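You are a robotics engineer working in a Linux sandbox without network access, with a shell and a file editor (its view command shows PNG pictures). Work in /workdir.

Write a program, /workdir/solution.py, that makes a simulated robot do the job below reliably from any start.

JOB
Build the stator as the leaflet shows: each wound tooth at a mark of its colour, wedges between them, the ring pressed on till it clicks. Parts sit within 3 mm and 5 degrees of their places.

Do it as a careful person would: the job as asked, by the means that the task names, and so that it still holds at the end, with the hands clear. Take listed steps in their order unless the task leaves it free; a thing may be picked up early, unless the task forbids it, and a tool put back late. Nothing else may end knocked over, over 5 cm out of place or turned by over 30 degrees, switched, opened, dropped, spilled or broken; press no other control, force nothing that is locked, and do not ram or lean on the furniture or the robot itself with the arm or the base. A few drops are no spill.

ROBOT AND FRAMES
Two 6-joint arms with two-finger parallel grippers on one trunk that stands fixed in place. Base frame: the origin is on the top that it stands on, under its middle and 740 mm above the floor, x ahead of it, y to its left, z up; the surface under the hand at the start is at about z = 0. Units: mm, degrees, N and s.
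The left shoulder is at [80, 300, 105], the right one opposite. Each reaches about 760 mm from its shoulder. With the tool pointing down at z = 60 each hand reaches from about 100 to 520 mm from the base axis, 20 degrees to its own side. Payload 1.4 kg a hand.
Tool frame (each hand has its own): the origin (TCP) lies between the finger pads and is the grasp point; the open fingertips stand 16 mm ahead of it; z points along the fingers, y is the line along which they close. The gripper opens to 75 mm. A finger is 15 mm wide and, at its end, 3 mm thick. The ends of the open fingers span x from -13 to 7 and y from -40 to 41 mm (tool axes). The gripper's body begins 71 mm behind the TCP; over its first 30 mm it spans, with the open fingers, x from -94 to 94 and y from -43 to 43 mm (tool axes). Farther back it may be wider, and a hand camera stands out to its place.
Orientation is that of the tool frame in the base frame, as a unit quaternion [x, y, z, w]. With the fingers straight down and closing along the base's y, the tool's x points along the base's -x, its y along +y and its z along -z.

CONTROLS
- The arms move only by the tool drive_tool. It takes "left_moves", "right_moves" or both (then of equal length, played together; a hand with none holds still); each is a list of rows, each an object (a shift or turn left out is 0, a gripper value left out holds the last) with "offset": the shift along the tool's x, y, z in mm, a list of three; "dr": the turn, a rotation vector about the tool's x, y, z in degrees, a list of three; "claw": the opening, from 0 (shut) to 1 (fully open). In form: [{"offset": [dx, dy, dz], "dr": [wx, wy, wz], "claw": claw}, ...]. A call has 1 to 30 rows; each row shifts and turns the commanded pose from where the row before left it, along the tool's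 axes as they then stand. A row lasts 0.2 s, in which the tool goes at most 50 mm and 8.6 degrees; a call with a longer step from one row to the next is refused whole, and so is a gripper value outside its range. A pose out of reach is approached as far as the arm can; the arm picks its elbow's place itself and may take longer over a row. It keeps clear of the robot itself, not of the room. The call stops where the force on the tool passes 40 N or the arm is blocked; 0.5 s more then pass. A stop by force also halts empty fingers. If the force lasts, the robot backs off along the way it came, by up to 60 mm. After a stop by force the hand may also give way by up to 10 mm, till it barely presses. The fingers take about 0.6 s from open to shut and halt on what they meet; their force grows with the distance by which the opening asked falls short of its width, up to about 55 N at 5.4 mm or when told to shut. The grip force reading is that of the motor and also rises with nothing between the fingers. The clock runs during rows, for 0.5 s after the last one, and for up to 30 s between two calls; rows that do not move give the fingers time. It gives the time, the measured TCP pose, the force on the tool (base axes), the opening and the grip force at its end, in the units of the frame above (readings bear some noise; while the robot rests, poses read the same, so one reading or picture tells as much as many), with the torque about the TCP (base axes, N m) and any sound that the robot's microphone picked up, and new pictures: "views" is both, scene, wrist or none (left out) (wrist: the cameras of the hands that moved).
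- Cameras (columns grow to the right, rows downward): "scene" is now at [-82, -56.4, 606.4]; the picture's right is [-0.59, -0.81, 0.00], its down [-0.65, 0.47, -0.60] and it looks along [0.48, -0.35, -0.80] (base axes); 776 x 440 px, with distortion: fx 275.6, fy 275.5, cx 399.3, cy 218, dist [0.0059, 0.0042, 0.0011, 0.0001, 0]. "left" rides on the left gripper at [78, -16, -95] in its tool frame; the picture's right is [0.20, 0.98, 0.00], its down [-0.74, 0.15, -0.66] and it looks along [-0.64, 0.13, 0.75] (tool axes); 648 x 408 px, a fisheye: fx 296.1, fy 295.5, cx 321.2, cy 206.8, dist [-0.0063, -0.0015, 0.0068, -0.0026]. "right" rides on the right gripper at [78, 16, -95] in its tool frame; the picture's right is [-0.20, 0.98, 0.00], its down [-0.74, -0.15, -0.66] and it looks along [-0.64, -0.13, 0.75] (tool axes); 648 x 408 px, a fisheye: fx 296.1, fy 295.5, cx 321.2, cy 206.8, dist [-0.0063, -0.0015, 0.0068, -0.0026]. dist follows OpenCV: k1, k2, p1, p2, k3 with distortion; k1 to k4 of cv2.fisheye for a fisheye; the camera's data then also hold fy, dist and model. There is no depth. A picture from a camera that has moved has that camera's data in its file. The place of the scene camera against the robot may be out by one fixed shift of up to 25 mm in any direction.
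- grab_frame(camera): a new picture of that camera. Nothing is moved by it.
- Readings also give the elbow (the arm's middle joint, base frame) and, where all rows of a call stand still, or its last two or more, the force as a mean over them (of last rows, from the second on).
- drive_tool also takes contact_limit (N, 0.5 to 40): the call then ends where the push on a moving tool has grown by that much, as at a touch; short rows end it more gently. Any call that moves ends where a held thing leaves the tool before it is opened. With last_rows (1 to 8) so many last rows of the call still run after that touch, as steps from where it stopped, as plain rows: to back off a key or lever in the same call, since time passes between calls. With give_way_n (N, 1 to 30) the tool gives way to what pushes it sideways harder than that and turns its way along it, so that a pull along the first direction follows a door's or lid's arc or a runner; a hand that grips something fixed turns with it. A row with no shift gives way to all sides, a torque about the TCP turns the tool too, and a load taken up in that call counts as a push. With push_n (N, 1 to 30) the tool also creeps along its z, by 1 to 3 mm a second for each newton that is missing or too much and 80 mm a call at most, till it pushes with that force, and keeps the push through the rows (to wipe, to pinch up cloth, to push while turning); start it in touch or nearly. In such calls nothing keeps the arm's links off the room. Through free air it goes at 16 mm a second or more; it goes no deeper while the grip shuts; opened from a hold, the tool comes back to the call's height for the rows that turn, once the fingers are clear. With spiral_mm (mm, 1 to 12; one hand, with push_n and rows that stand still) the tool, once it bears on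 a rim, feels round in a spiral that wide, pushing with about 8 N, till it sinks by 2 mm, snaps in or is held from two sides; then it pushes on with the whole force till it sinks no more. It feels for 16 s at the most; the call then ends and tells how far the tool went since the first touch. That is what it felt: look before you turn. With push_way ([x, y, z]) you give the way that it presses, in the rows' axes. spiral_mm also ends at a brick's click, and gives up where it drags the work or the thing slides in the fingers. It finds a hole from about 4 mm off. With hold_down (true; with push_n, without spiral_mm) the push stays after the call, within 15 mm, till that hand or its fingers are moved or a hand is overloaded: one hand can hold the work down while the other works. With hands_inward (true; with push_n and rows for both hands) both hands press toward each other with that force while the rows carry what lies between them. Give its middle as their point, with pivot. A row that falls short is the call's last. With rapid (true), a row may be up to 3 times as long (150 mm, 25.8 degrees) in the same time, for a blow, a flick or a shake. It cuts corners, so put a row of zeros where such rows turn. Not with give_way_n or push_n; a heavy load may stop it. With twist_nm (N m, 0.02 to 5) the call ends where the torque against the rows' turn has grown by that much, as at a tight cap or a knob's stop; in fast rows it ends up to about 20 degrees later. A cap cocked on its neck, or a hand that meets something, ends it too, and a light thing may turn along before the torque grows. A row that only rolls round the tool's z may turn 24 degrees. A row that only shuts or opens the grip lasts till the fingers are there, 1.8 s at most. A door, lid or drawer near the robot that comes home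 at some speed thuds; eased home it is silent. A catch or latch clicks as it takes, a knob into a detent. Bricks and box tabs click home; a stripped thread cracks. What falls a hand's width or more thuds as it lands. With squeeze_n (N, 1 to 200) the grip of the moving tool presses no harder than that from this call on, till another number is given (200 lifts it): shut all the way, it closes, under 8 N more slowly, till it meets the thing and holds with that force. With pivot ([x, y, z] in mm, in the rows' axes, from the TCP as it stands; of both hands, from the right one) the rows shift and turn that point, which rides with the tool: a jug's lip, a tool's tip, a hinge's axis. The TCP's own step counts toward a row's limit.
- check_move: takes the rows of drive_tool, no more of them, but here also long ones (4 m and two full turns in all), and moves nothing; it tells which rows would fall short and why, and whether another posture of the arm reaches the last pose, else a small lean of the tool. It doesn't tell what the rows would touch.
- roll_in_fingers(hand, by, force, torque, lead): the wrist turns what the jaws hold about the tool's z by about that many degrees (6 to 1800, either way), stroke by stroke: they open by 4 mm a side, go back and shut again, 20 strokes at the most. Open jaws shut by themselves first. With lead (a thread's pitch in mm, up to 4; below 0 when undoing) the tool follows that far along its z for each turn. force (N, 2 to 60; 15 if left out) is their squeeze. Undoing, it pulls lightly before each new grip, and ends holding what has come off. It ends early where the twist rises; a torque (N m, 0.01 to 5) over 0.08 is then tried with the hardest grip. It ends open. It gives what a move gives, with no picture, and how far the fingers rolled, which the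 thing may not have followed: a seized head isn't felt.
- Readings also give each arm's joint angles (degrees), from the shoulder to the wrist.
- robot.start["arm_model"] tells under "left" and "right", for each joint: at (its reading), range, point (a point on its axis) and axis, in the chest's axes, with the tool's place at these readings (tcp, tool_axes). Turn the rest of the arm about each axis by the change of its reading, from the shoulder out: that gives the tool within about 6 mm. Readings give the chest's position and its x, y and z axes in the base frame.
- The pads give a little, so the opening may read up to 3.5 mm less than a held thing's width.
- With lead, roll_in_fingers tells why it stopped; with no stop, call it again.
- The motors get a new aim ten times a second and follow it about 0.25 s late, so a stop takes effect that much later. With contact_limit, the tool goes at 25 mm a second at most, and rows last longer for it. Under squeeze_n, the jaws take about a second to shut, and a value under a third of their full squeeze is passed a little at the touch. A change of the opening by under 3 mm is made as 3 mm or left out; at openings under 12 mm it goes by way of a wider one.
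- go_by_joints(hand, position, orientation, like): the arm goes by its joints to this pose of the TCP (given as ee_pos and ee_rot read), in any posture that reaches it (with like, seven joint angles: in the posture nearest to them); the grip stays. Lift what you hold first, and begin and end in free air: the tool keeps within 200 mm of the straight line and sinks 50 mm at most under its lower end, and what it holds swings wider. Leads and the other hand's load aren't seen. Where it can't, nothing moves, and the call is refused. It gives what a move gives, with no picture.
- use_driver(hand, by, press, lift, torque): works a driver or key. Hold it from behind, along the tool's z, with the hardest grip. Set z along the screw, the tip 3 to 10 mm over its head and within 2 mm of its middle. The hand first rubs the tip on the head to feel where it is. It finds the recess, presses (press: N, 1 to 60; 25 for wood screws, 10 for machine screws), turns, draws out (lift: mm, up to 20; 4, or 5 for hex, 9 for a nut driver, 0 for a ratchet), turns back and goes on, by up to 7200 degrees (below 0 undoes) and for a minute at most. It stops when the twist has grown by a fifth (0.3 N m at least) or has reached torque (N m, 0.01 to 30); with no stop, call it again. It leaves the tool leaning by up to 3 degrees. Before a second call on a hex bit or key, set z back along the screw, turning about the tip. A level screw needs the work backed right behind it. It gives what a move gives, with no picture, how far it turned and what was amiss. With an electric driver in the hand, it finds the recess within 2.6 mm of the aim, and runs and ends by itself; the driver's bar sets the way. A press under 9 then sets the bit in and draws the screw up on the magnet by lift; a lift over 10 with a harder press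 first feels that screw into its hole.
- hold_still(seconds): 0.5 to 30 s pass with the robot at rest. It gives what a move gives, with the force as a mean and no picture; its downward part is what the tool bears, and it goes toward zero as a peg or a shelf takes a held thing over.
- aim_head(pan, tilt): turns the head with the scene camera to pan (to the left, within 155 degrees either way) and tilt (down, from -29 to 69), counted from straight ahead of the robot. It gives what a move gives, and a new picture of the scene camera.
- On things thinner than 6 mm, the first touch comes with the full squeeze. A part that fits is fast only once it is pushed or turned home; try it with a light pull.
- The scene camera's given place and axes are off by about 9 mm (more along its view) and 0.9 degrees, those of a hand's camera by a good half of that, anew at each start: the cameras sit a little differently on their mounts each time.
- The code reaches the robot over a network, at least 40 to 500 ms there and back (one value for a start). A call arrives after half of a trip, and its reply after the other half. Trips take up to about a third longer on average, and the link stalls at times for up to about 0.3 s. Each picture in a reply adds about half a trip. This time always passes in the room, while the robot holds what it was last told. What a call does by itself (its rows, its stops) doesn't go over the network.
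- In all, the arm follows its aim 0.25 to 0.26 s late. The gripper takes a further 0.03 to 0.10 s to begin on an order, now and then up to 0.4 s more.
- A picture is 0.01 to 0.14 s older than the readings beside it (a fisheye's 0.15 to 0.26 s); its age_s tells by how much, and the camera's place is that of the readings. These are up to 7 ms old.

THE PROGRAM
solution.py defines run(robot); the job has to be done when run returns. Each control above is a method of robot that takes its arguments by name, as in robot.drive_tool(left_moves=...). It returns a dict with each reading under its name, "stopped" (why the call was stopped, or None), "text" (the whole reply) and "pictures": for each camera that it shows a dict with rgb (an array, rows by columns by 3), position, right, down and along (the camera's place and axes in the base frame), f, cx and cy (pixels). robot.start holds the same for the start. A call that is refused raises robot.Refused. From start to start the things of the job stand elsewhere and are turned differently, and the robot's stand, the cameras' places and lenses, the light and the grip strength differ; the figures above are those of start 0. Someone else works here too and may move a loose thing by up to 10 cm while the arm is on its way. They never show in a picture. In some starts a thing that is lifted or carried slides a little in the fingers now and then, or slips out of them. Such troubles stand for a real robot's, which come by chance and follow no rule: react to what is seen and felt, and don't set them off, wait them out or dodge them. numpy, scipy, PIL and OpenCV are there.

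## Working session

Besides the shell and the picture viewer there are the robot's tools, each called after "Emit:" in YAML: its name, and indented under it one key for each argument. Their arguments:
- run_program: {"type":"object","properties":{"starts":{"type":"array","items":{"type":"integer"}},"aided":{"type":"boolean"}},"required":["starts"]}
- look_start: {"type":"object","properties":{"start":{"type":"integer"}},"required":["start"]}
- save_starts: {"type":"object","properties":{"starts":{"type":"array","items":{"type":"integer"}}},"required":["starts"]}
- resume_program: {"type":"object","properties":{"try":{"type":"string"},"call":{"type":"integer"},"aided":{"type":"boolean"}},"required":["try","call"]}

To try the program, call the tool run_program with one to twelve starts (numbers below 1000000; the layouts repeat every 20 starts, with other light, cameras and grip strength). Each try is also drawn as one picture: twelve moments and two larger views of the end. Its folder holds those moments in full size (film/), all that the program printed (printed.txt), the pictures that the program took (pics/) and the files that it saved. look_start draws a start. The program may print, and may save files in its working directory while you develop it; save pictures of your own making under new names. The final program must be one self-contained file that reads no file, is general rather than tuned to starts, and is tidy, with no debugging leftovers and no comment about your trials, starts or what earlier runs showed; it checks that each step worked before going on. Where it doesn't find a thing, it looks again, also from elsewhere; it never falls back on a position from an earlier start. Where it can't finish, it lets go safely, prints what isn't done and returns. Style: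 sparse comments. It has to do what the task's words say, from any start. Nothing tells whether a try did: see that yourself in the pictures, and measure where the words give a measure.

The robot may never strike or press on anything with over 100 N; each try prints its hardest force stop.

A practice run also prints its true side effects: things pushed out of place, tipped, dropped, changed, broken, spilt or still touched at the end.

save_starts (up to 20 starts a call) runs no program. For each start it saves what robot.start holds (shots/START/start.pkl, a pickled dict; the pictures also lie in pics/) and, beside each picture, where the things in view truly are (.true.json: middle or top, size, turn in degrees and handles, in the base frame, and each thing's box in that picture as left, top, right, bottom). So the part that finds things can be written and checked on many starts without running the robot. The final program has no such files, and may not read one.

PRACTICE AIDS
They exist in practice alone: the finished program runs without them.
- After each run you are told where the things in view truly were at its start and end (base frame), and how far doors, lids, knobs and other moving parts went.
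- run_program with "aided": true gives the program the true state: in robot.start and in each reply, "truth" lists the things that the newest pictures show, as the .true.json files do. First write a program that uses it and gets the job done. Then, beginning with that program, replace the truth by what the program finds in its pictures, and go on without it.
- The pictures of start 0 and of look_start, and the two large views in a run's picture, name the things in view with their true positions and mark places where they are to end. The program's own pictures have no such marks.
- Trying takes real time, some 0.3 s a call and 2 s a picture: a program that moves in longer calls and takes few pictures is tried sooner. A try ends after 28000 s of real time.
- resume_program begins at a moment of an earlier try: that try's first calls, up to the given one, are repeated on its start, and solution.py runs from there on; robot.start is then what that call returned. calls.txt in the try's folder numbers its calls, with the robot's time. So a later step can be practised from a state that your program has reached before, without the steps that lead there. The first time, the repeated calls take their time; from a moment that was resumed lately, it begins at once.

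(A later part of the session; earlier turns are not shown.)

View /workdir/a.png

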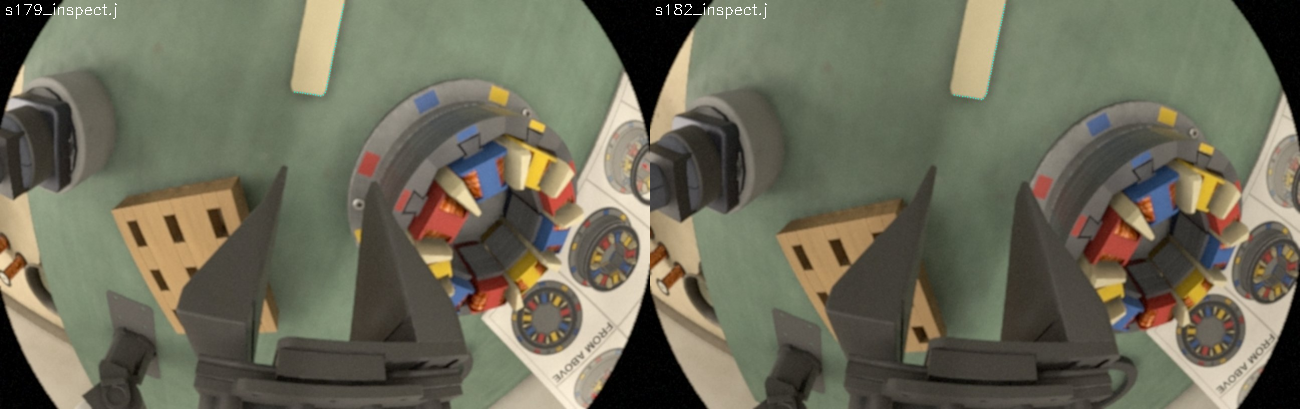

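```bash
cd /workdir && ls && wc -l src/* && cat dev/build.py && cat src/a_geom.py src/b_shapes.py
```

```text
a.png
dev
pics
runs
shots
solution.py
src
start0
  117 src/a_geom.py
  162 src/b_shapes.py
  168 src/c_vision.py
  302 src/d_arm.py
  139 src/e_find.py
  135 src/f_plan.py
  651 src/g_job.py
 1674 total
import sys,glob
parts=[open(f).read() for f in sorted(glob.glob('/workdir/src/[a-z]_*.py'))]
src=''.join(parts)
open('/workdir/dev/sol.py','w').write(src)
for e in sys.argv[1:]: src+='\n\n'+open(f'/workdir/dev/{e}.py').read()
open('/workdir/solution.py','w').write(src)
compile(src,'solution.py','exec')
"""Builds the stator: nine wound teeth, nine wedges between them, and the ring on top.

Units are mm, degrees and N. Poses are 4x4 matrices.
"""
import heapq
import itertools

import cv2
import numpy as np
from scipy.optimize import linear_sum_assignment
from scipy.spatial import ConvexHull, distance_matrix
from scipy.spatial.transform import Rotation


class Trouble(Exception):
    """A step did not work."""


# ---------------------------------------------------------------- poses

def shift(x=0.0, y=0.0, z=0.0):
    M = np.eye(4)
    M[:3, 3] = x, y, z
    return M


def turn(axis, angle):
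    i, j = {'x': (1, 2), 'y': (2, 0), 'z': (0, 1)}[axis]
    M = np.eye(4)
    M[i, i] = M[j, j] = np.cos(np.radians(angle))
    M[j, i] = np.sin(np.radians(angle))
    M[i, j] = -M[j, i]
    return M


def inv(M):
    N = np.eye(4)
    N[:3, :3] = M[:3, :3].T
    N[:3, 3] = -M[:3, 3] @ M[:3, :3]
    return N


def to_vector(M):
    return np.r_[M[:3, 3], Rotation.from_matrix(M[:3, :3]).as_rotvec(degrees=True)]


def from_vector(v):
    M = shift(*v[:3])
    M[:3, :3] = Rotation.from_rotvec(v[3:], degrees=True).as_matrix()
    return M


def apply(M, points):
    return np.asarray(points) @ M[:3, :3].T + M[:3, 3]


def unit(v):
    return v / (np.linalg.norm(v, axis=-1, keepdims=True) + 1e-12)


def bearing(v):
    return np.degrees(np.arctan2(v[1], v[0]))


def tilt(M):
    return np.degrees(np.arccos(np.clip(M[2, 2], -1, 1)))


def apart(A, B):
    return np.linalg.norm(A[:2, 3] - B[:2, 3])


def twist(A, B):
    return np.degrees(np.arccos(np.clip((np.sum(A[:3, :3] * B[:3, :3]) - 1) / 2, -1, 1)))


# ---------------------------------------------------------------- kinematics
# Joints: yaw, shoulder, elbow, pitch, side, roll.

DOWN = turn('y', 180)
BASE = {'left': np.array([60.0, 300, 105]), 'right': np.array([60.0, -300, 105])}
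LOWEST = np.array([-145, -85, 32, -85, -85, -116.0])
HIGHEST = np.array([145, 115, 170, 86.8, 85, 116.0])
WRIST_TO_TOOL = shift(-44.05, 0, -166.3) @ DOWN


def links(hand, q):
    """The poses of forearm, wrist and tool."""
    forearm = shift(*BASE[hand]) @ turn('z', q[0]) @ shift(20) @ turn('y', q[1]) @ shift(z=264) @ turn('y', q[2] - 90)
    wrist = forearm @ shift(245, 0, 60) @ turn('y', q[3] - 90) @ shift(z=-74)
    return forearm, wrist, wrist @ turn('x', q[4]) @ turn('z', q[5]) @ WRIST_TO_TOOL


def forward(hand, q):
    return links(hand, q)[-1]


def bulk(hand, q):
    """The middles of balls, 50 mm in radius, that cover the arm from the elbow on."""
    middles = ([(0, 0, 0), (50, 0, 50), (115, 0, 60), (180, 0, 60), (245, 0, 60)], [(0, 0, 0), (45, 0, 0), (90, 0, 0)],
               [(-44, 0, -130), (-60, 0, -86), (0, 0, -86), (70, 0, -100)])
    return np.vstack([apply(M, points) for M, points in zip(links(hand, q), middles)])


def inverse(hand, M):
    W = M @ inv(WRIST_TO_TOOL)
    c = W[:3, 3] - BASE[hand]
    yaw = bearing(c)
    N = turn('z', -yaw) @ W
    pitch = np.arctan2(N[0, 2], N[2, 2])
    r, z = np.hypot(c[0], c[1]) + 74 * np.sin(pitch) - 20, c[2] + 74 * np.cos(pitch)
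    upper, fore = 264, np.hypot(245, 60)
    span = np.clip(np.hypot(r, z), 20, upper + fore - 0.01)
    shoulder = 90 - bearing((r, z)) - np.degrees(np.arccos((upper ** 2 + span ** 2 - fore ** 2) / (2 * upper * span)))
    elbow = 180 + bearing((245, 60)) - np.degrees(np.arccos((upper ** 2 + fore ** 2 - span ** 2) / (2 * upper * fore)))
    return np.array([yaw, shoulder, elbow, np.degrees(pitch) + 180 - shoulder - elbow,
                     -np.degrees(np.arcsin(np.clip(N[1, 2], -1, 1))), bearing((N[1, 1], N[1, 0]))])


# ---------------------------------------------------------------- shapes

NONE, RED, YELLOW, BLUE, CREAM, WOOD, COPPER, STEEL, MAT, DARK, HAND = range(11)
COLOURS = (RED, YELLOW, BLUE)


class Shape:
    """Convex solids, each of one material. The outlines of the key materials are sought in pictures."""

    def __init__(self, solids, keys=()):
        self.keys, self.first, planes, points, tangents = keys, [], [], [], []
        for corners, _ in solids:
            hull = ConvexHull(corners)
            self.first.append(len(planes))
            planes += list(np.unique(hull.equations.round(4), axis=0))
            for i, neighbours in enumerate(hull.neighbors):
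                for k, j in enumerate(neighbours):
                    if j > i and hull.equations[i, :3] @ hull.equations[j, :3] < 0.9995:
                        a, b = corners[np.delete(hull.simplices[i], k)]
                        n = int(np.linalg.norm(b - a) / 2 + 0.6)
                        points += [a + (b - a) * (t + 0.5) / n for t in range(n)]
                        tangents += [unit(b - a)] * n
        self.planes, self.points, self.tangents = np.float32(planes), np.array(points), np.array(tangents)
        self.materials = np.array([material for _, material in solids])
        self.corners = np.vstack([corners for corners, _ in solids])
        self.middle = (self.corners.min(0) + self.corners.max(0)) / 2
        self.radius = np.linalg.norm(self.corners - self.middle, axis=1).max()

    def distance(self, points, most):
        """Roughly how far the nearest of the points lies outside."""
        points = points[np.linalg.norm(points - self.middle, axis=1) < self.radius + most]
        if not len(points):
            return most
        return np.maximum.reduceat(points @ self.planes[:, :3].T + self.planes[:, 3], self.first, 1).min()


def cast(rays, bodies):
    """Depth and material of what each ray from the origin meets first."""
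    depth, material = np.full(len(rays), np.inf), np.full(len(rays), NONE)
    for shape, M in bodies:
        c = apply(M, shape.middle)
        i = np.flatnonzero(c @ c - np.maximum(rays @ c, 0) ** 2 < shape.radius ** 2)
        if not len(i):
            continue
        slope = np.float32(rays[i] @ M[:3, :3]) @ shape.planes[:, :3].T
        slope[slope == 0] = 1e-9
        t = -(shape.planes[:, :3] @ np.float32(inv(M)[:3, 3]) + shape.planes[:, 3]) / slope
        enter = np.maximum.reduceat(np.where(slope < 0, t, 0), shape.first, 1)
        enter[enter >= np.minimum.reduceat(np.where(slope > 0, t, np.inf), shape.first, 1)] = np.inf
        nearer = enter.min(1) < depth[i]
        depth[i[nearer]], material[i[nearer]] = enter.min(1)[nearer], shape.materials[enter.argmin(1)[nearer]]
    return depth, material


def box(*spans):
    return np.array(list(itertools.product(*spans)), float)


def taper(xs, halves, zs):
    return np.vstack([box([x], (-w, w), zs) for x, w in zip(xs, halves)])


def rounded(x, half, zs, ry, rz):
    arc = np.linspace(0, np.pi / 2, 4)
    return np.array([[x, side * (half + ry * (np.cos(t) - 1)), z + up * rz * (np.sin(t) - 1)]
                     for side in (-1, 1) for z, up in zip(zs, (-1, 1)) for t in arc])


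def arc(radius, angles, zs):
    return np.array([[radius * np.cos(a), radius * np.sin(a), z] for a in np.radians(angles) for z in zs])


def tooth_shape(colour):
    """Origin in the middle of the foot, the dovetail toward +x."""
    def flange(xs, half):
        return np.vstack([rounded(x, half, (0, 68), 3.8, 3.8) for x in xs])
    winding = np.vstack([rounded(-12.6, 12.7, (0.6, 67.4), 5.7, 9), rounded(7.5, 17.6, (0.6, 67.4), 10.6, 9)])
    steel = (13.4, 54.6)
    return Shape([(flange((-14.5, -12.6), 13.35), colour), (flange((7.5, 9.5), 18.2), colour),
                  (box((-12.6, 7.5), (-7, 7), (0, 68)), colour), (winding, COPPER),
                  (taper((-18.3, -14.5), (13.9, 8.1), steel), STEEL), (box((9.5, 10.9), (-6.8, 6.8), steel), STEEL),
                  (taper((10.9, 19.5), (3.8, 7), steel), STEEL)], (colour,))


def housing_shape():
    """Origin on the table, a red slot toward +x."""
    solids = [(arc(102.4, range(0, 360, 5), (0, 8.8)), STEEL)]
    for k in range(9):
        wall = np.vstack([arc(85.4, range(-20, 21, 5), (8.8, RIM)), box([69.4], (-25.3, 25.3), (8.8, RIM))])
        for corners, material in ((wall, STEEL), (box((79, 85), (-7, 7), (RIM - 0.1, RIM + 0.1)), COLOURS[k % 3]),
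                                  (box((88.1, 100.3), (-9, 9), (8.7, 8.9)), COLOURS[k % 3])):
            solids.append((apply(turn('z', 40 * k), corners), material))
    return Shape(solids, COLOURS)


def fingers_shape(opening, material=HAND):
    levels = [((-8.5, 3.6), (-0.07, 2.8), 16), ((-31.8, 3.5), (0.7, 7.7), -10.8), ((-63.1, 3.7), (3.07, 21.7), -45)]
    solids = []
    for side in (-1, 1):
        cuts = [box(xs, [side * (opening / 2 + y) for y in ys], [z]) for xs, ys, z in levels]
        solids += [(np.vstack(pair), material) for pair in zip(cuts, cuts[1:])]
    return Shape(solids, (material,))


RIM = 62.4
HOUSING = housing_shape()
# Origin in the middle of the foot, the thick edge toward +x.
WEDGE = Shape([(np.vstack([taper((-12.3, 12.3), (2.2, 5.1), (4.1, 73.9)), taper((-10.4, 10.5), (1.5, 3.9), (0, 78))]), CREAM)],
              (CREAM,))
RACK = Shape([(box((-78, 78), (-58, 58), (0, 27.7)), WOOD)], (WOOD,))
POCKETS = [shift(52 * i, 40 * j, 6) for i in (-1, 0, 1) for j in (-1, 0, 1)]
RING = Shape([(np.vstack([arc(r, (a, a + 9), zs) for r in radii]), DARK)
              for radii, zs in (((73.3, 89.4), (7.5, 15)), ((86, 89.4), (0, 7.5))) for a in range(0, 360, 9)], (DARK,))


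class Kind:
    """A sort of part.

    grips: frame (y along the closing line, z toward the part's top), width, cost, whether it can seat the part
    rests: the ways it can rest on the table; twins: the turns that leave it the same
    nose: the point that enters its seat first; mouth: the height at which it does
    """

    def __init__(self, name, shape, grips, rests, twins=(), span=360, sight=0, nose=(0, 0, 0), mouth=RIM):
        self.name, self.shape, self.grips, self.rests, self.twins = name, shape, grips, rests, [np.eye(4), *twins]
        self.span, self.sight, self.nose, self.mouth = span, sight, np.array(nose, float), mouth
        self.crown = np.array([3, 0, shape.corners[:, 2].max()])


class Part:
    def __init__(self, kind, pose, pocket=None):
        self.kind, self.pose, self.pocket = kind, pose, pocket

    @property
    def middle(self):
        return apply(self.pose, self.kind.shape.middle)

    def overlaps(self, other):
        """Whether two findings are likely of one part."""
        return np.linalg.norm(self.middle - other.middle) < (40 if self.kind is other.kind else 26)


def lying(shape, angle):
    M = turn('y', 90) @ turn('z', -angle) @ shift(*-shape.middle)
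    return shift(z=-apply(M, shape.corners)[:, 2].min()) @ M


def tooth_kind(name, colour):
    shape = tooth_shape(colour)
    grips = [(shift(0.6, 0, 41) @ turn('z', 90), 38, 0, True), (shift(2, 0, 44), 35, 6, False)]
    grips += [(turn('z', 90 + angle) @ shift(0, 1.8, 41), 42, 10, False) for angle in (-42, 42)]
    rests = [np.eye(4)] + [lying(shape, angle) for angle in (99, 180, 42, 0)]
    return Kind(name, shape, grips, rests, [shift(z=68) @ turn('x', 180)], sight=50, nose=(15, 0, 13.4))


TEETH = [tooth_kind('red tooth', RED), tooth_kind('yellow tooth', YELLOW), tooth_kind('blue tooth', BLUE)]
WEDGES = Kind('wedge', WEDGE, [(shift(0, 0, 60) @ turn('z', 90), 24.6, 0, True), (shift(0, 0, 60), 8, 3, True)],
              [lying(WEDGE, 97), np.eye(4), lying(WEDGE, 0)], [shift(z=78) @ turn('x', 180)], sight=6, mouth=76)
RINGS = Kind('ring', RING, [(shift(81.3, 0, 10.5) @ turn('z', 90), 16, 0, True)], [np.eye(4)],
             [turn('z', angle) for angle in range(40, 360, 40)], span=1)
```

```bash
cd /workdir && cat src/c_vision.py src/d_arm.py
```

```text
# ---------------------------------------------------------------- pictures

def camera_pose(picture):
    M = shift(*picture['position'])
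    u, _, v = np.linalg.svd(np.array([picture[axis] for axis in ('right', 'down', 'along')]).T)
    M[:3, :3] = u @ v
    return M


def ramp(x, width):
    return np.float32(np.clip(0.5 + x / width, 0, 1))


def sample(image, uv):
    uv = np.float32(uv)
    return cv2.remap(image, uv[..., 0].copy(), uv[..., 1].copy(), cv2.INTER_LINEAR)


class View:
    """A picture, its camera's pose, and for each material a map of where it shows."""

    def __init__(self, picture, camera, blockers=()):
        self.lens, self.camera, self.blockers = picture, camera, list(blockers)
        self.rgb = np.float32(picture['rgb'])
        smooth = cv2.GaussianBlur(self.rgb, (0, 0), 0.7)
        log, value = np.log(smooth + 6), smooth.max(2)
        a, b = log[..., 0] - log[..., 1], log[..., 2] - log[..., 1]
        green = (a < -0.08) & (a > -0.45) & (b < -0.03) & (b > -0.45) & (value > 40)
        if green.sum() > 500:  # the mat tells the colour cast
            a, b = a - np.median(a[green]) - 0.18, b - np.median(b[green]) - 0.16
        lit = ramp(value - 22, 14)
        self.maps = {
            RED: ramp(a - 0.45, 0.25) * ramp(b + 0.08 + 0.3 * a, 0.2) * lit,
            YELLOW: ramp(-b - 0.62, 0.3) * ramp(0.05 - a - 0.3 * b, 0.2) * lit,
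            BLUE: ramp(b - a - 0.4, 0.3) * ramp(b - 0.12, 0.15) * lit,
            COPPER: ramp(a - 0.3, 0.2) * ramp(-b - 0.08 - 0.3 * a, 0.2) * ramp(a + 0.3 * b - 0.05, 0.2),
            CREAM: (ramp(-b - 0.15, 0.1) * ramp(b + 0.62, 0.2) * ramp(a + 0.07, 0.08) * ramp(0.18 - a, 0.1)
                    * ramp(value - 55, 30)),
            WOOD: ramp(a - 0.18, 0.1) * ramp(0.6 - a, 0.2) * ramp(-b - 0.2, 0.1),
            MAT: ramp(-a - 0.09, 0.1) * ramp(-b - 0.06, 0.1) * lit,
            STEEL: ramp(0.14 - np.hypot(a, b), 0.12)}
        self.maps[DARK] = self.maps[STEEL] * ramp(125 - value, 50)

    def project(self, points):
        """Pixels of points in the camera's frame."""
        k, (x, y, z) = self.lens['dist'], np.moveaxis(points, -1, 0)
        if self.lens['model'] == 'fisheye':
            r = np.hypot(x, y) + 1e-9
            t = np.arctan2(r, z)
            scale = t * np.polyval([*k[::-1], 1], t * t) / r
            u, v = x * scale, y * scale
        else:
            x, y = x / np.maximum(z, 1e-6), y / np.maximum(z, 1e-6)
            r2 = x * x + y * y
            scale = np.polyval([k[4], k[1], k[0], 1], r2)
            u = x * scale + 2 * k[2] * x * y + k[3] * (r2 + 2 * x * x)
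            v = y * scale + 2 * k[3] * x * y + k[2] * (r2 + 2 * y * y)
        return np.stack([self.lens['f'] * u + self.lens['cx'], self.lens['fy'] * v + self.lens['cy']], -1)

    def pixels(self, points):
        return self.project(apply(inv(self.camera), points))

    def inside(self, uv, margin=4):
        height, width = self.rgb.shape[:2]
        u, v = uv[..., 0], uv[..., 1]
        ok = (u > margin) & (u < width - 1 - margin) & (v > margin) & (v < height - 1 - margin)
        if self.lens['model'] == 'fisheye':
            ok &= np.hypot(u - self.lens['cx'], v - self.lens['cy']) < 315 - margin
        return ok

    def overhead(self, points, z, image):
        """An image as it looks from above, at the ground points, if all it shows lay at height z."""
        uv = self.pixels(np.dstack([points, np.full(points.shape[:2], z)]))
        return sample(image, np.where(self.inside(uv, 0)[..., None], uv, -9))

    def bodies(self, others):
        return [(shape, inv(self.camera) @ M) for shape, M in others] + self.blockers

    def outline(self, shape, M, others):
        """The shape's visible edge points that border a key material, with the materials on both sides."""
        M = inv(self.camera) @ M
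        points, bodies = apply(M, shape.points), [(shape, M)] + self.bodies(others)
        distance, rays = np.linalg.norm(points, axis=1), unit(points)
        across = np.cross(rays, shape.tangents @ M[:3, :3].T)
        i = np.flatnonzero(self.inside(self.project(points)) & (np.linalg.norm(across, axis=1) > 0.25))
        across = unit(across)

        def beside(px):
            pairs = np.vstack([rays[i] + across[i] * side * px / self.lens['f'] for side in (-1, 1)])
            return (x.reshape(2, -1) for x in cast(unit(pairs), bodies))

        depth, near = beside(0.15)
        key = np.isin(near, shape.keys) & (np.abs(depth - distance[i]) < 1)
        ok = (near[0] != near[1]) & key.any(0) & (depth.min(0) > distance[i] - 1) & (near != HAND).all(0)
        i, near, key = i[ok], near[:, ok], key[:, ok]
        _, far = beside(2)
        ok = ((far == near) | (~key & (far != near[::-1]) & (far != HAND))).all(0)
        i, near, first = i[ok], near[:, ok], key[0, ok]
        outward = across[i] * np.where(first, 1, -1)[:, None] @ M[:3, :3]
        return i, outward, np.where(first, near[0], near[1]), np.where(first, near[1], near[0])

    def edges(self, shape, M, others, reach):
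        """For each outline point: the edge found within reach pixels, its normal and a weight."""
        i, outward, inner, outer = self.outline(shape, M, others)
        if not len(i):
            return np.zeros((0, 3)), np.zeros((0, 2)), np.zeros((0, 2)), np.zeros(0)
        points = shape.points[i]
        uv = self.pixels(apply(M, points))
        along = unit(self.pixels(apply(M, points + 0.1 * shape.tangents[i])) - uv)
        normal = along[:, ::-1] * [1, -1]
        normal *= np.sign(((self.pixels(apply(M, points + 0.1 * outward)) - uv) * normal).sum(1))[:, None]
        steps = np.arange(-2 * reach - 7, 2 * reach + 8) / 2
        lines = uv[:, None] + steps[:, None] * normal[:, None]

        def profile(image, k):
            return sum(sample(image, lines[k] + side * along[k, None]) for side in (-1, 0, 1)) / 3

        def fall(materials):
            values = np.zeros(lines.shape[:2], np.float32)
            for material in set(materials) & set(self.maps):
                values[materials == material] = profile(self.maps[material], materials == material)
            return cv2.filter2D(values, -1, np.float32([[1, 1, 1, 0.5, 0, -0.5, -1, -1, -1]]) / 3.5)

        step, rows = fall(inner), np.arange(len(i))
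        merit = step * (1 - 0.5 * fall(np.where(outer == NONE, MAT, outer))) * np.exp(-0.35 * (steps / reach) ** 2)
        j = merit[:, 7:-7].argmax(1) + 7
        weight = np.clip(2.5 * step[rows, j] - 0.4, 0, 1) * self.inside(lines[rows, j], 2)
        colours = profile(self.rgb, rows)[rows[:, None], j[:, None] + np.arange(-6, 7)]
        level = (colours * (colours[:, 1:4].mean(1) - colours[:, -4:-1].mean(1))[:, None]).sum(2)
        slope = level[:, :-2] - level[:, 2:]
        k = slope[:, 1:-1].argmax(1) + 1
        a, b, c = slope[rows, k - 1], slope[rows, k], slope[rows, k + 1]
        found = steps[j] + (k - 5 + np.clip(0.5 * (a - c) / np.minimum(a - 2 * b + c, -1e-6), -0.5, 0.5)) / 2
        return points, uv + found[:, None] * normal, normal, weight


class Fit:
    """The pose that lays a shape's outline on the edges in one or more views.

    sights: pairs of view and shape; spread: how far the guess may be off, in the shape's axes.
    """

    def __init__(self, sights, guess, spread, others=(), reaches=(8, 5, 3, 2)):
        prior = np.diag(1 / np.square(spread, dtype=float))
        self.pose, self.score, self.count, self.information = guess, 0, 0, prior
        for reach in reaches:
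            found = [(view, *view.edges(shape, self.pose, others, reach)) for view, shape in sights]
            weight = np.concatenate([edge[-1] for edge in found])
            if len(weight) < 8:
                return
            points = np.vstack([edge[1] for edge in found])
            for k in range(1, 5):
                error = self.errors(found, self.pose)
                pull = np.stack([self.errors(found, self.pose @ shift(*d / 100)) - error for d in np.eye(3)], 1) * 100
                J, scale = np.c_[pull, np.radians(np.cross(points, pull))], max(0.5, 0.6 * reach / k)
                w = weight / (1 + (error / scale) ** 2) / max(1, scale) ** 2
                self.information = J.T @ (J * w[:, None]) + prior
                step = np.linalg.solve(self.information, J.T @ (w * error) + prior @ to_vector(inv(guess) @ self.pose))
                self.pose = self.pose @ from_vector(-step)
        self.count = (weight * (np.abs(self.errors(found, self.pose)) < 1)).sum()
        self.score = self.count / len(weight)

    @staticmethod
    def errors(found, M):
        return np.concatenate([((view.pixels(apply(M, points)) - uv) * normal).sum(1)
                               for view, points, uv, normal, _ in found])


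# ---------------------------------------------------------------- arms

PLAY = np.array([0.27, 0.68, 0.5, 0.42, 0.42, 0.38])  # how far friction makes each joint trail its command
STIFFNESS = np.array([80, 80, 80, 10, 10, 10.0])  # N m per radian
PARKED = np.array([0, -25, 60, 83, 0, 0.0])
LOOKOUT = np.array([-12, 80, 84, 0.0])
CLEAR = 97  # nothing on the table stands higher
TIP = np.array([-2.5, 0, 16])  # between the fingertips


def tool_pose(reply, hand):
    M = shift(*reply[hand + '_ee_pos'])
    M[:3, :3] = Rotation.from_quat(reply[hand + '_ee_rot']).as_matrix()
    return M


def still(count):
    return [{'offset': [0, 0, 0]} for _ in range(count)]


def hand_points(opening):
    """Points on the fingers and the gripper's body, in the tool frame."""
    points = []
    for z in (16, 11, 5, -2, -11, -19, -27, -36, -45, -58):
        back, inner, outer = (np.interp(-z, (-16, 10.8, 45, 71), values)
                              for values in ((-8.5, -31.8, -63.1, -87), (0, 0.7, 3.1, 5), (2.8, 7.7, 21.7, 24)))
        ys = [side * (opening / 2 + y) for side in (-1, 1) for y in (inner, outer)]
        points.append(box(np.linspace(back, 3.6, 5), ys, [z]))
    return np.vstack(points + [box(np.linspace(-94, 94, 11), np.linspace(-43, 43, 5), (-71, -101))])


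class Arm:
    """Moves one hand in true coordinates: the joints' readings plus their estimated offsets."""

    def __init__(self, robot, hand):
        self.robot, self.hand, self.base = robot, hand, BASE[hand]
        self.offsets, self.lag = np.zeros(6), np.zeros(6)
        self.mount = inv(tool_pose(robot.start, hand)) @ camera_pose(robot.start['pictures'][hand])
        self.heard = ''
        self.read(robot.start)
        self.parked = self.aloft = False
        self.held = self.hold = None  # the part in the fingers, and its pose in the tool frame
        self.span, self.steepest = 0, 87.4

    def read(self, reply):
        self.reply, self.q = reply, inverse(self.hand, tool_pose(reply, self.hand))
        self.width = reply[self.hand + '_width']
        self.heard += str(reply.get('heard') or '')

    @property
    def pose(self):
        return self.pose_at(self.q)

    def pose_at(self, q):
        return forward(self.hand, q + self.offsets)

    def allows(self, q):
        return (LOWEST < q).all() and (q < HIGHEST).all() and q[3] < self.steepest - 60 / (q[2] - 13.8)

    def solve(self, M):
        """The joint readings that put the tool at M, or None."""
        q = inverse(self.hand, M) - self.offsets
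        return q if self.allows(q) else None

    def leaning(self, M, most=45, pivot=None):
        """M, leant outward about the pivot as little as brings it in reach, or None."""
        if self.solve(M) is not None:
            return M
        wrist = (M @ inv(WRIST_TO_TOOL))[:3, 3] - self.base
        frame = shift(*(M[:3, 3] if pivot is None else pivot)) @ turn('z', bearing(wrist))
        outward = np.clip((230 - np.hypot(*wrist[:2])) / 20, 0, 3)  # near the base, leaning alone gains no height

        def leant(angle):
            return frame @ shift(outward * angle) @ turn('y', -angle) @ inv(frame) @ M

        for angle in (*range(4, most, 4), most):
            if self.solve(leant(angle)) is not None:
                for step in (2, 1, 0.5, 0.25):
                    if angle > step and self.solve(leant(angle - step)) is not None:
                        angle -= step
                return leant(angle)
        return None

    def joints(self, M, pivot=None):
        M = self.leaning(M, pivot=pivot)
        if M is None:
            raise Trouble('a pose is out of reach')
        return self.solve(M)

    def bend(self, q, force):
        """How far the commands must lead the soft joints for the fingertips to press straight down."""
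        levers = [apply(self.pose_at(q + axis), TIP)[2] - apply(self.pose_at(q), TIP)[2] for axis in np.eye(6)]
        return -np.degrees(force * np.degrees(levers) / 1000 / STIFFNESS)

    def lowest(self, M, load=None):
        """The lowest point of the fingers and their load, with the tool at M."""
        if load is None:
            load = apply(self.hold, self.held.kind.shape.corners) if self.held else np.zeros((0, 3))
        points = apply(M, np.vstack([hand_points(self.width), load]))
        return points[points[:, 2].argmin()]

    def line(self, start, end, pivot=None):
        """Joint readings along a straight line; pivot is in the tool frame."""
        change = to_vector(inv(start) @ end)
        n = int(np.linalg.norm(change[:3]) / 20) + 1
        poses = [start @ from_vector(change * (k + 1) / n) for k in range(n)]
        return [self.joints(M, None if pivot is None else apply(M, pivot)) for M in poses]

    def climb(self, M, load=None):
        """The way up from M to where the hand clears everything, and away from the arm's own base."""
        low = self.lowest(M, load)
        path = self.line(M, shift(z=CLEAR - low[2]) @ M, apply(inv(M), low)) if low[2] < CLEAR - 8 else []
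        top = self.pose_at(path[-1]) if path else M
        out = (top[:3, 3] - self.base) * [1, 1, 0]
        if np.linalg.norm(out) < 190:
            path.append(self.joints(shift(*unit(out) * 210 - out) @ top))
        return path

    def route(self, M):
        """Up, across and down to M."""
        down = [*self.climb(M)[::-1], self.joints(M)]
        if self.aloft:
            return [np.r_[down[0][0], PARKED[1:5], (self.q[5] + down[0][5]) / 2], *down]
        up = [self.q, *self.climb(self.pose)]
        if abs(up[-1][0] - down[0][0]) > 30:  # an arc would swing wide
            middle = self.pose_at((up[-1] + down[0]) / 2)
            out = (self.pose_at(up[-1])[:2, 3] + self.pose_at(down[0])[:2, 3]) / 2 - self.base[:2]
            middle[:2, 3] = self.base[:2] + unit(out) * max(np.linalg.norm(out), 240)
            if self.leaning(middle) is not None:
                up.append(self.joints(middle))
        return up[1:] + self.across(up[-1], down[0]) + down

    def across(self, start, end):
        """Stations between two postures, wherever the hand or its load would dip."""
        poses = [self.pose_at(start + (end - start) * share) for share in (0.2, 0.4, 0.6, 0.8)]
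        lows = [self.lowest(M) for M in poses]
        if min(low[2] for low in lows) > CLEAR - 10:
            return []
        return [self.joints(shift(z=max(0, CLEAR - low[2])) @ M, low) for M, low in zip(poses, lows)]

    def rows(self, path, speed=45, swing=8.3):
        """Rows along a path of joint readings, each led by the play of the joints that move."""
        rows, q, lag, way = [], self.q, self.lag, np.zeros(6)
        for goal in path:
            moving = np.abs(goal - q) > 0.03
            start, way = q + lag, np.where(moving, np.sign(goal - q), way)
            q, lag = goal, np.where(moving, PLAY * way, np.clip(lag, -PLAY, PLAY))
            for n in itertools.count(1):
                poses = [forward(self.hand, start + (q + lag - start) * k / n) for k in range(n + 1)]
                steps = np.array([to_vector(inv(A) @ B) for A, B in zip(poses, poses[1:])])
                if (np.linalg.norm(steps.reshape(n, 2, 3), axis=2) < [speed, swing]).all():
                    break
            rows += [{'offset': step[:3].tolist(), 'dr': step[3:].tolist()} for step in steps]
        return rows, q + lag, way

    def possible(self, path):
        """Whether the robot's own body leaves the path free."""
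        reply = self.robot.check_move(**{self.hand + '_moves': self.rows(path, 250, 60)[0][:30]})
        note('check', reply['text'][:150])
        return 'fall short' not in reply['text']

    def drive(self, rows, **options):
        try:
            self.read(self.robot.drive_tool(**{self.hand + '_moves': rows}, **options))
        except self.robot.Refused as refusal:
            raise Trouble(f'a move was refused: {refusal}') from refusal
        if self.held and self.width < self.span - 6:
            name, self.held = self.held.kind.name, None
            raise Trouble(f'the {name} has slipped out')
        return not self.reply['stopped'] and 'out of reach' not in self.reply['text']

    def move(self, path, opening=None, speed=45, **options):
        self.parked = self.aloft = False
        for _ in range(3):
            rows, aim, way = self.rows(path, speed)
            if opening is not None:
                rows[0]['claw'] = opening / 75
            before = path[-2] if len(path) > 1 else self.q
            done = all(self.drive(rows[k:k + 30], **options) for k in range(0, len(rows), 30))
            followed = way * (self.q - before) > 0.05
            self.lag = np.where(followed, PLAY * way, np.clip(aim - self.q, -PLAY, PLAY)) * done
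            if 'joint 4 at its end' not in self.reply['text']:
                break
            self.lag[3] = np.clip(88.3 - self.q[3], 1, 3)  # the command has run ahead of the wrist
            self.steepest = max(self.steepest - 0.5, 85.4)
            path = path[np.linalg.norm(np.array(path) - self.q, axis=1).argmin():]
        return done

    def travel(self, M, opening=None):
        for _ in range(2):
            if self.move(self.route(M), opening):
                return
        raise Trouble('the way is blocked')

    def slide(self, M, speed=25, pivot=None, **options):
        return self.move(self.line(self.pose, M, pivot), speed=speed, **options)

    def settle(self, M, point=(0, 0, 0), within=1.0, height=3.0):
        """Works against the joints' friction until a point of the tool is where it would be at M.

        Returns whether the tool hangs free."""
        for _ in range(6):
            miss, q = apply(M, point) - apply(self.pose, point), self.joints(M, apply(M, point))
            if self.bears():
                break
            if np.hypot(*miss[:2]) > 3 or abs(miss[2]) > height or twist(self.pose, self.pose_at(q)) > 1.2:
                done = self.move([np.where(np.abs(q - self.q) > 0.15, q, self.q)])
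            elif np.hypot(*miss[:2]) > within:  # yaw and elbow stick least
                axes = np.eye(6)[[0, 2]]
                J = np.array([apply(self.pose_at(self.q + axis), point) - apply(self.pose, point) for axis in axes])
                done = self.move([self.q + 0.8 * np.linalg.solve(J[:, :2].T, miss[:2]) @ axes])
            else:
                break
            if not done:
                break
        note('settled', _, apply(self.pose, point) - apply(M, point), self.reply[self.hand + '_ft_force'])
        return not self.bears()

    def bears(self):
        """Whether the tool presses down by more than the joints' friction accounts for."""
        return self.reply[self.hand + '_ft_force'][2] > 6 + 1000 / np.linalg.norm(self.pose[:2, 3] - self.base[:2])

    def rise(self):
        for _ in range(3):
            path = self.climb(self.pose)
            if path:
                self.move(path)

    def withdraw(self, q):
        """Goes to a high posture, drawing back before it turns."""
        for _ in range(2):
            if not self.aloft:
                self.rise()
            self.aloft = self.move([q] if self.aloft else [np.r_[self.q[0], PARKED[1:5], self.q[5] / 2], q])
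            if self.aloft:
                return
        raise Trouble(f'the {self.hand} arm cannot withdraw')

    def park(self):
        if not self.parked:
            self.withdraw(PARKED)
            self.parked = True

    def grip(self, opening, **options):
        self.drive([{'offset': [0, 0, 0], 'claw': min(1.0, opening / 75)}], **options)

    def look(self):
        picture = self.robot.grab_frame(camera=self.hand)['pictures'][self.hand]
        return View(picture, self.pose @ self.mount, [(fingers_shape(self.width), inv(self.mount))])

    def learn_mount(self):
        """Finds the fingers in the hand's own pictures."""
        sights = []
        for opening in (15, 41, 75):
            self.grip(opening)
            picture = self.robot.grab_frame(camera=self.hand)['pictures'][self.hand]
            sights.append((View(picture, np.eye(4)), fingers_shape(self.width, DARK)))
        fit = Fit(sights, inv(self.mount), (5, 5, 5, 0.4, 0.4, 0.4), reaches=(16, 12, 8, 5, 3, 2))
        if fit.score > 0.3:
            self.mount = inv(fit.pose)
        return fit.score > 0.3


def press(arms, postures, force):
    """Presses down with the fingertips, which bear on the work in these postures."""
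    plans = [arm.rows([q + arm.bend(q, force)], 6, 2) for arm, q in zip(arms, postures)]
    count = max(len(plan[0]) for plan in plans) + 2
    reply = arms[0].robot.drive_tool(**{arm.hand + '_moves': (plan[0] + still(count))[:count] for arm, plan in zip(arms, plans)})
    for arm, plan in zip(arms, plans):
        arm.read(reply)
        arm.lag = np.zeros(6) if reply['stopped'] else plan[1] - arm.q
    return reply


class Frame:
    """A running estimate of both arms' joint offsets and of the housing's place."""

    def __init__(self, arms, housing):
        self.arms = arms
        self.state = np.r_[np.zeros(12), housing[:2, 3], bearing(housing[:, 0])]
        self.covariance = np.diag(np.square([1.5] * 12 + [15, 15, 1.5]))

    def housing(self, state=None):
        x, y, yaw = (self.state if state is None else state)[12:]
        return shift(x, y) @ turn('z', yaw)

    def learn(self, arm, view, fit):
        seen, first = arm.mount @ inv(view.camera) @ fit.pose, 6 * self.arms.index(arm)

        def error(state):
            return to_vector(inv(self.housing(state)) @ forward(arm.hand, arm.q + state[first:first + 6]) @ seen)

        miss = error(self.state)
        J = np.stack([error(self.state + d / 100) - miss for d in np.eye(15)], 1) * 100
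        noise = 9 * np.linalg.inv(fit.information) + np.diag(np.square([1.5] * 3 + [0.3] * 3))
        gain = self.covariance @ J.T @ np.linalg.inv(J @ self.covariance @ J.T + noise)
        self.state = self.state - gain @ miss
        self.covariance = self.covariance - gain @ J @ self.covariance
        for k, each in enumerate(self.arms):
            each.offsets = self.state[6 * k:6 * k + 6]
```

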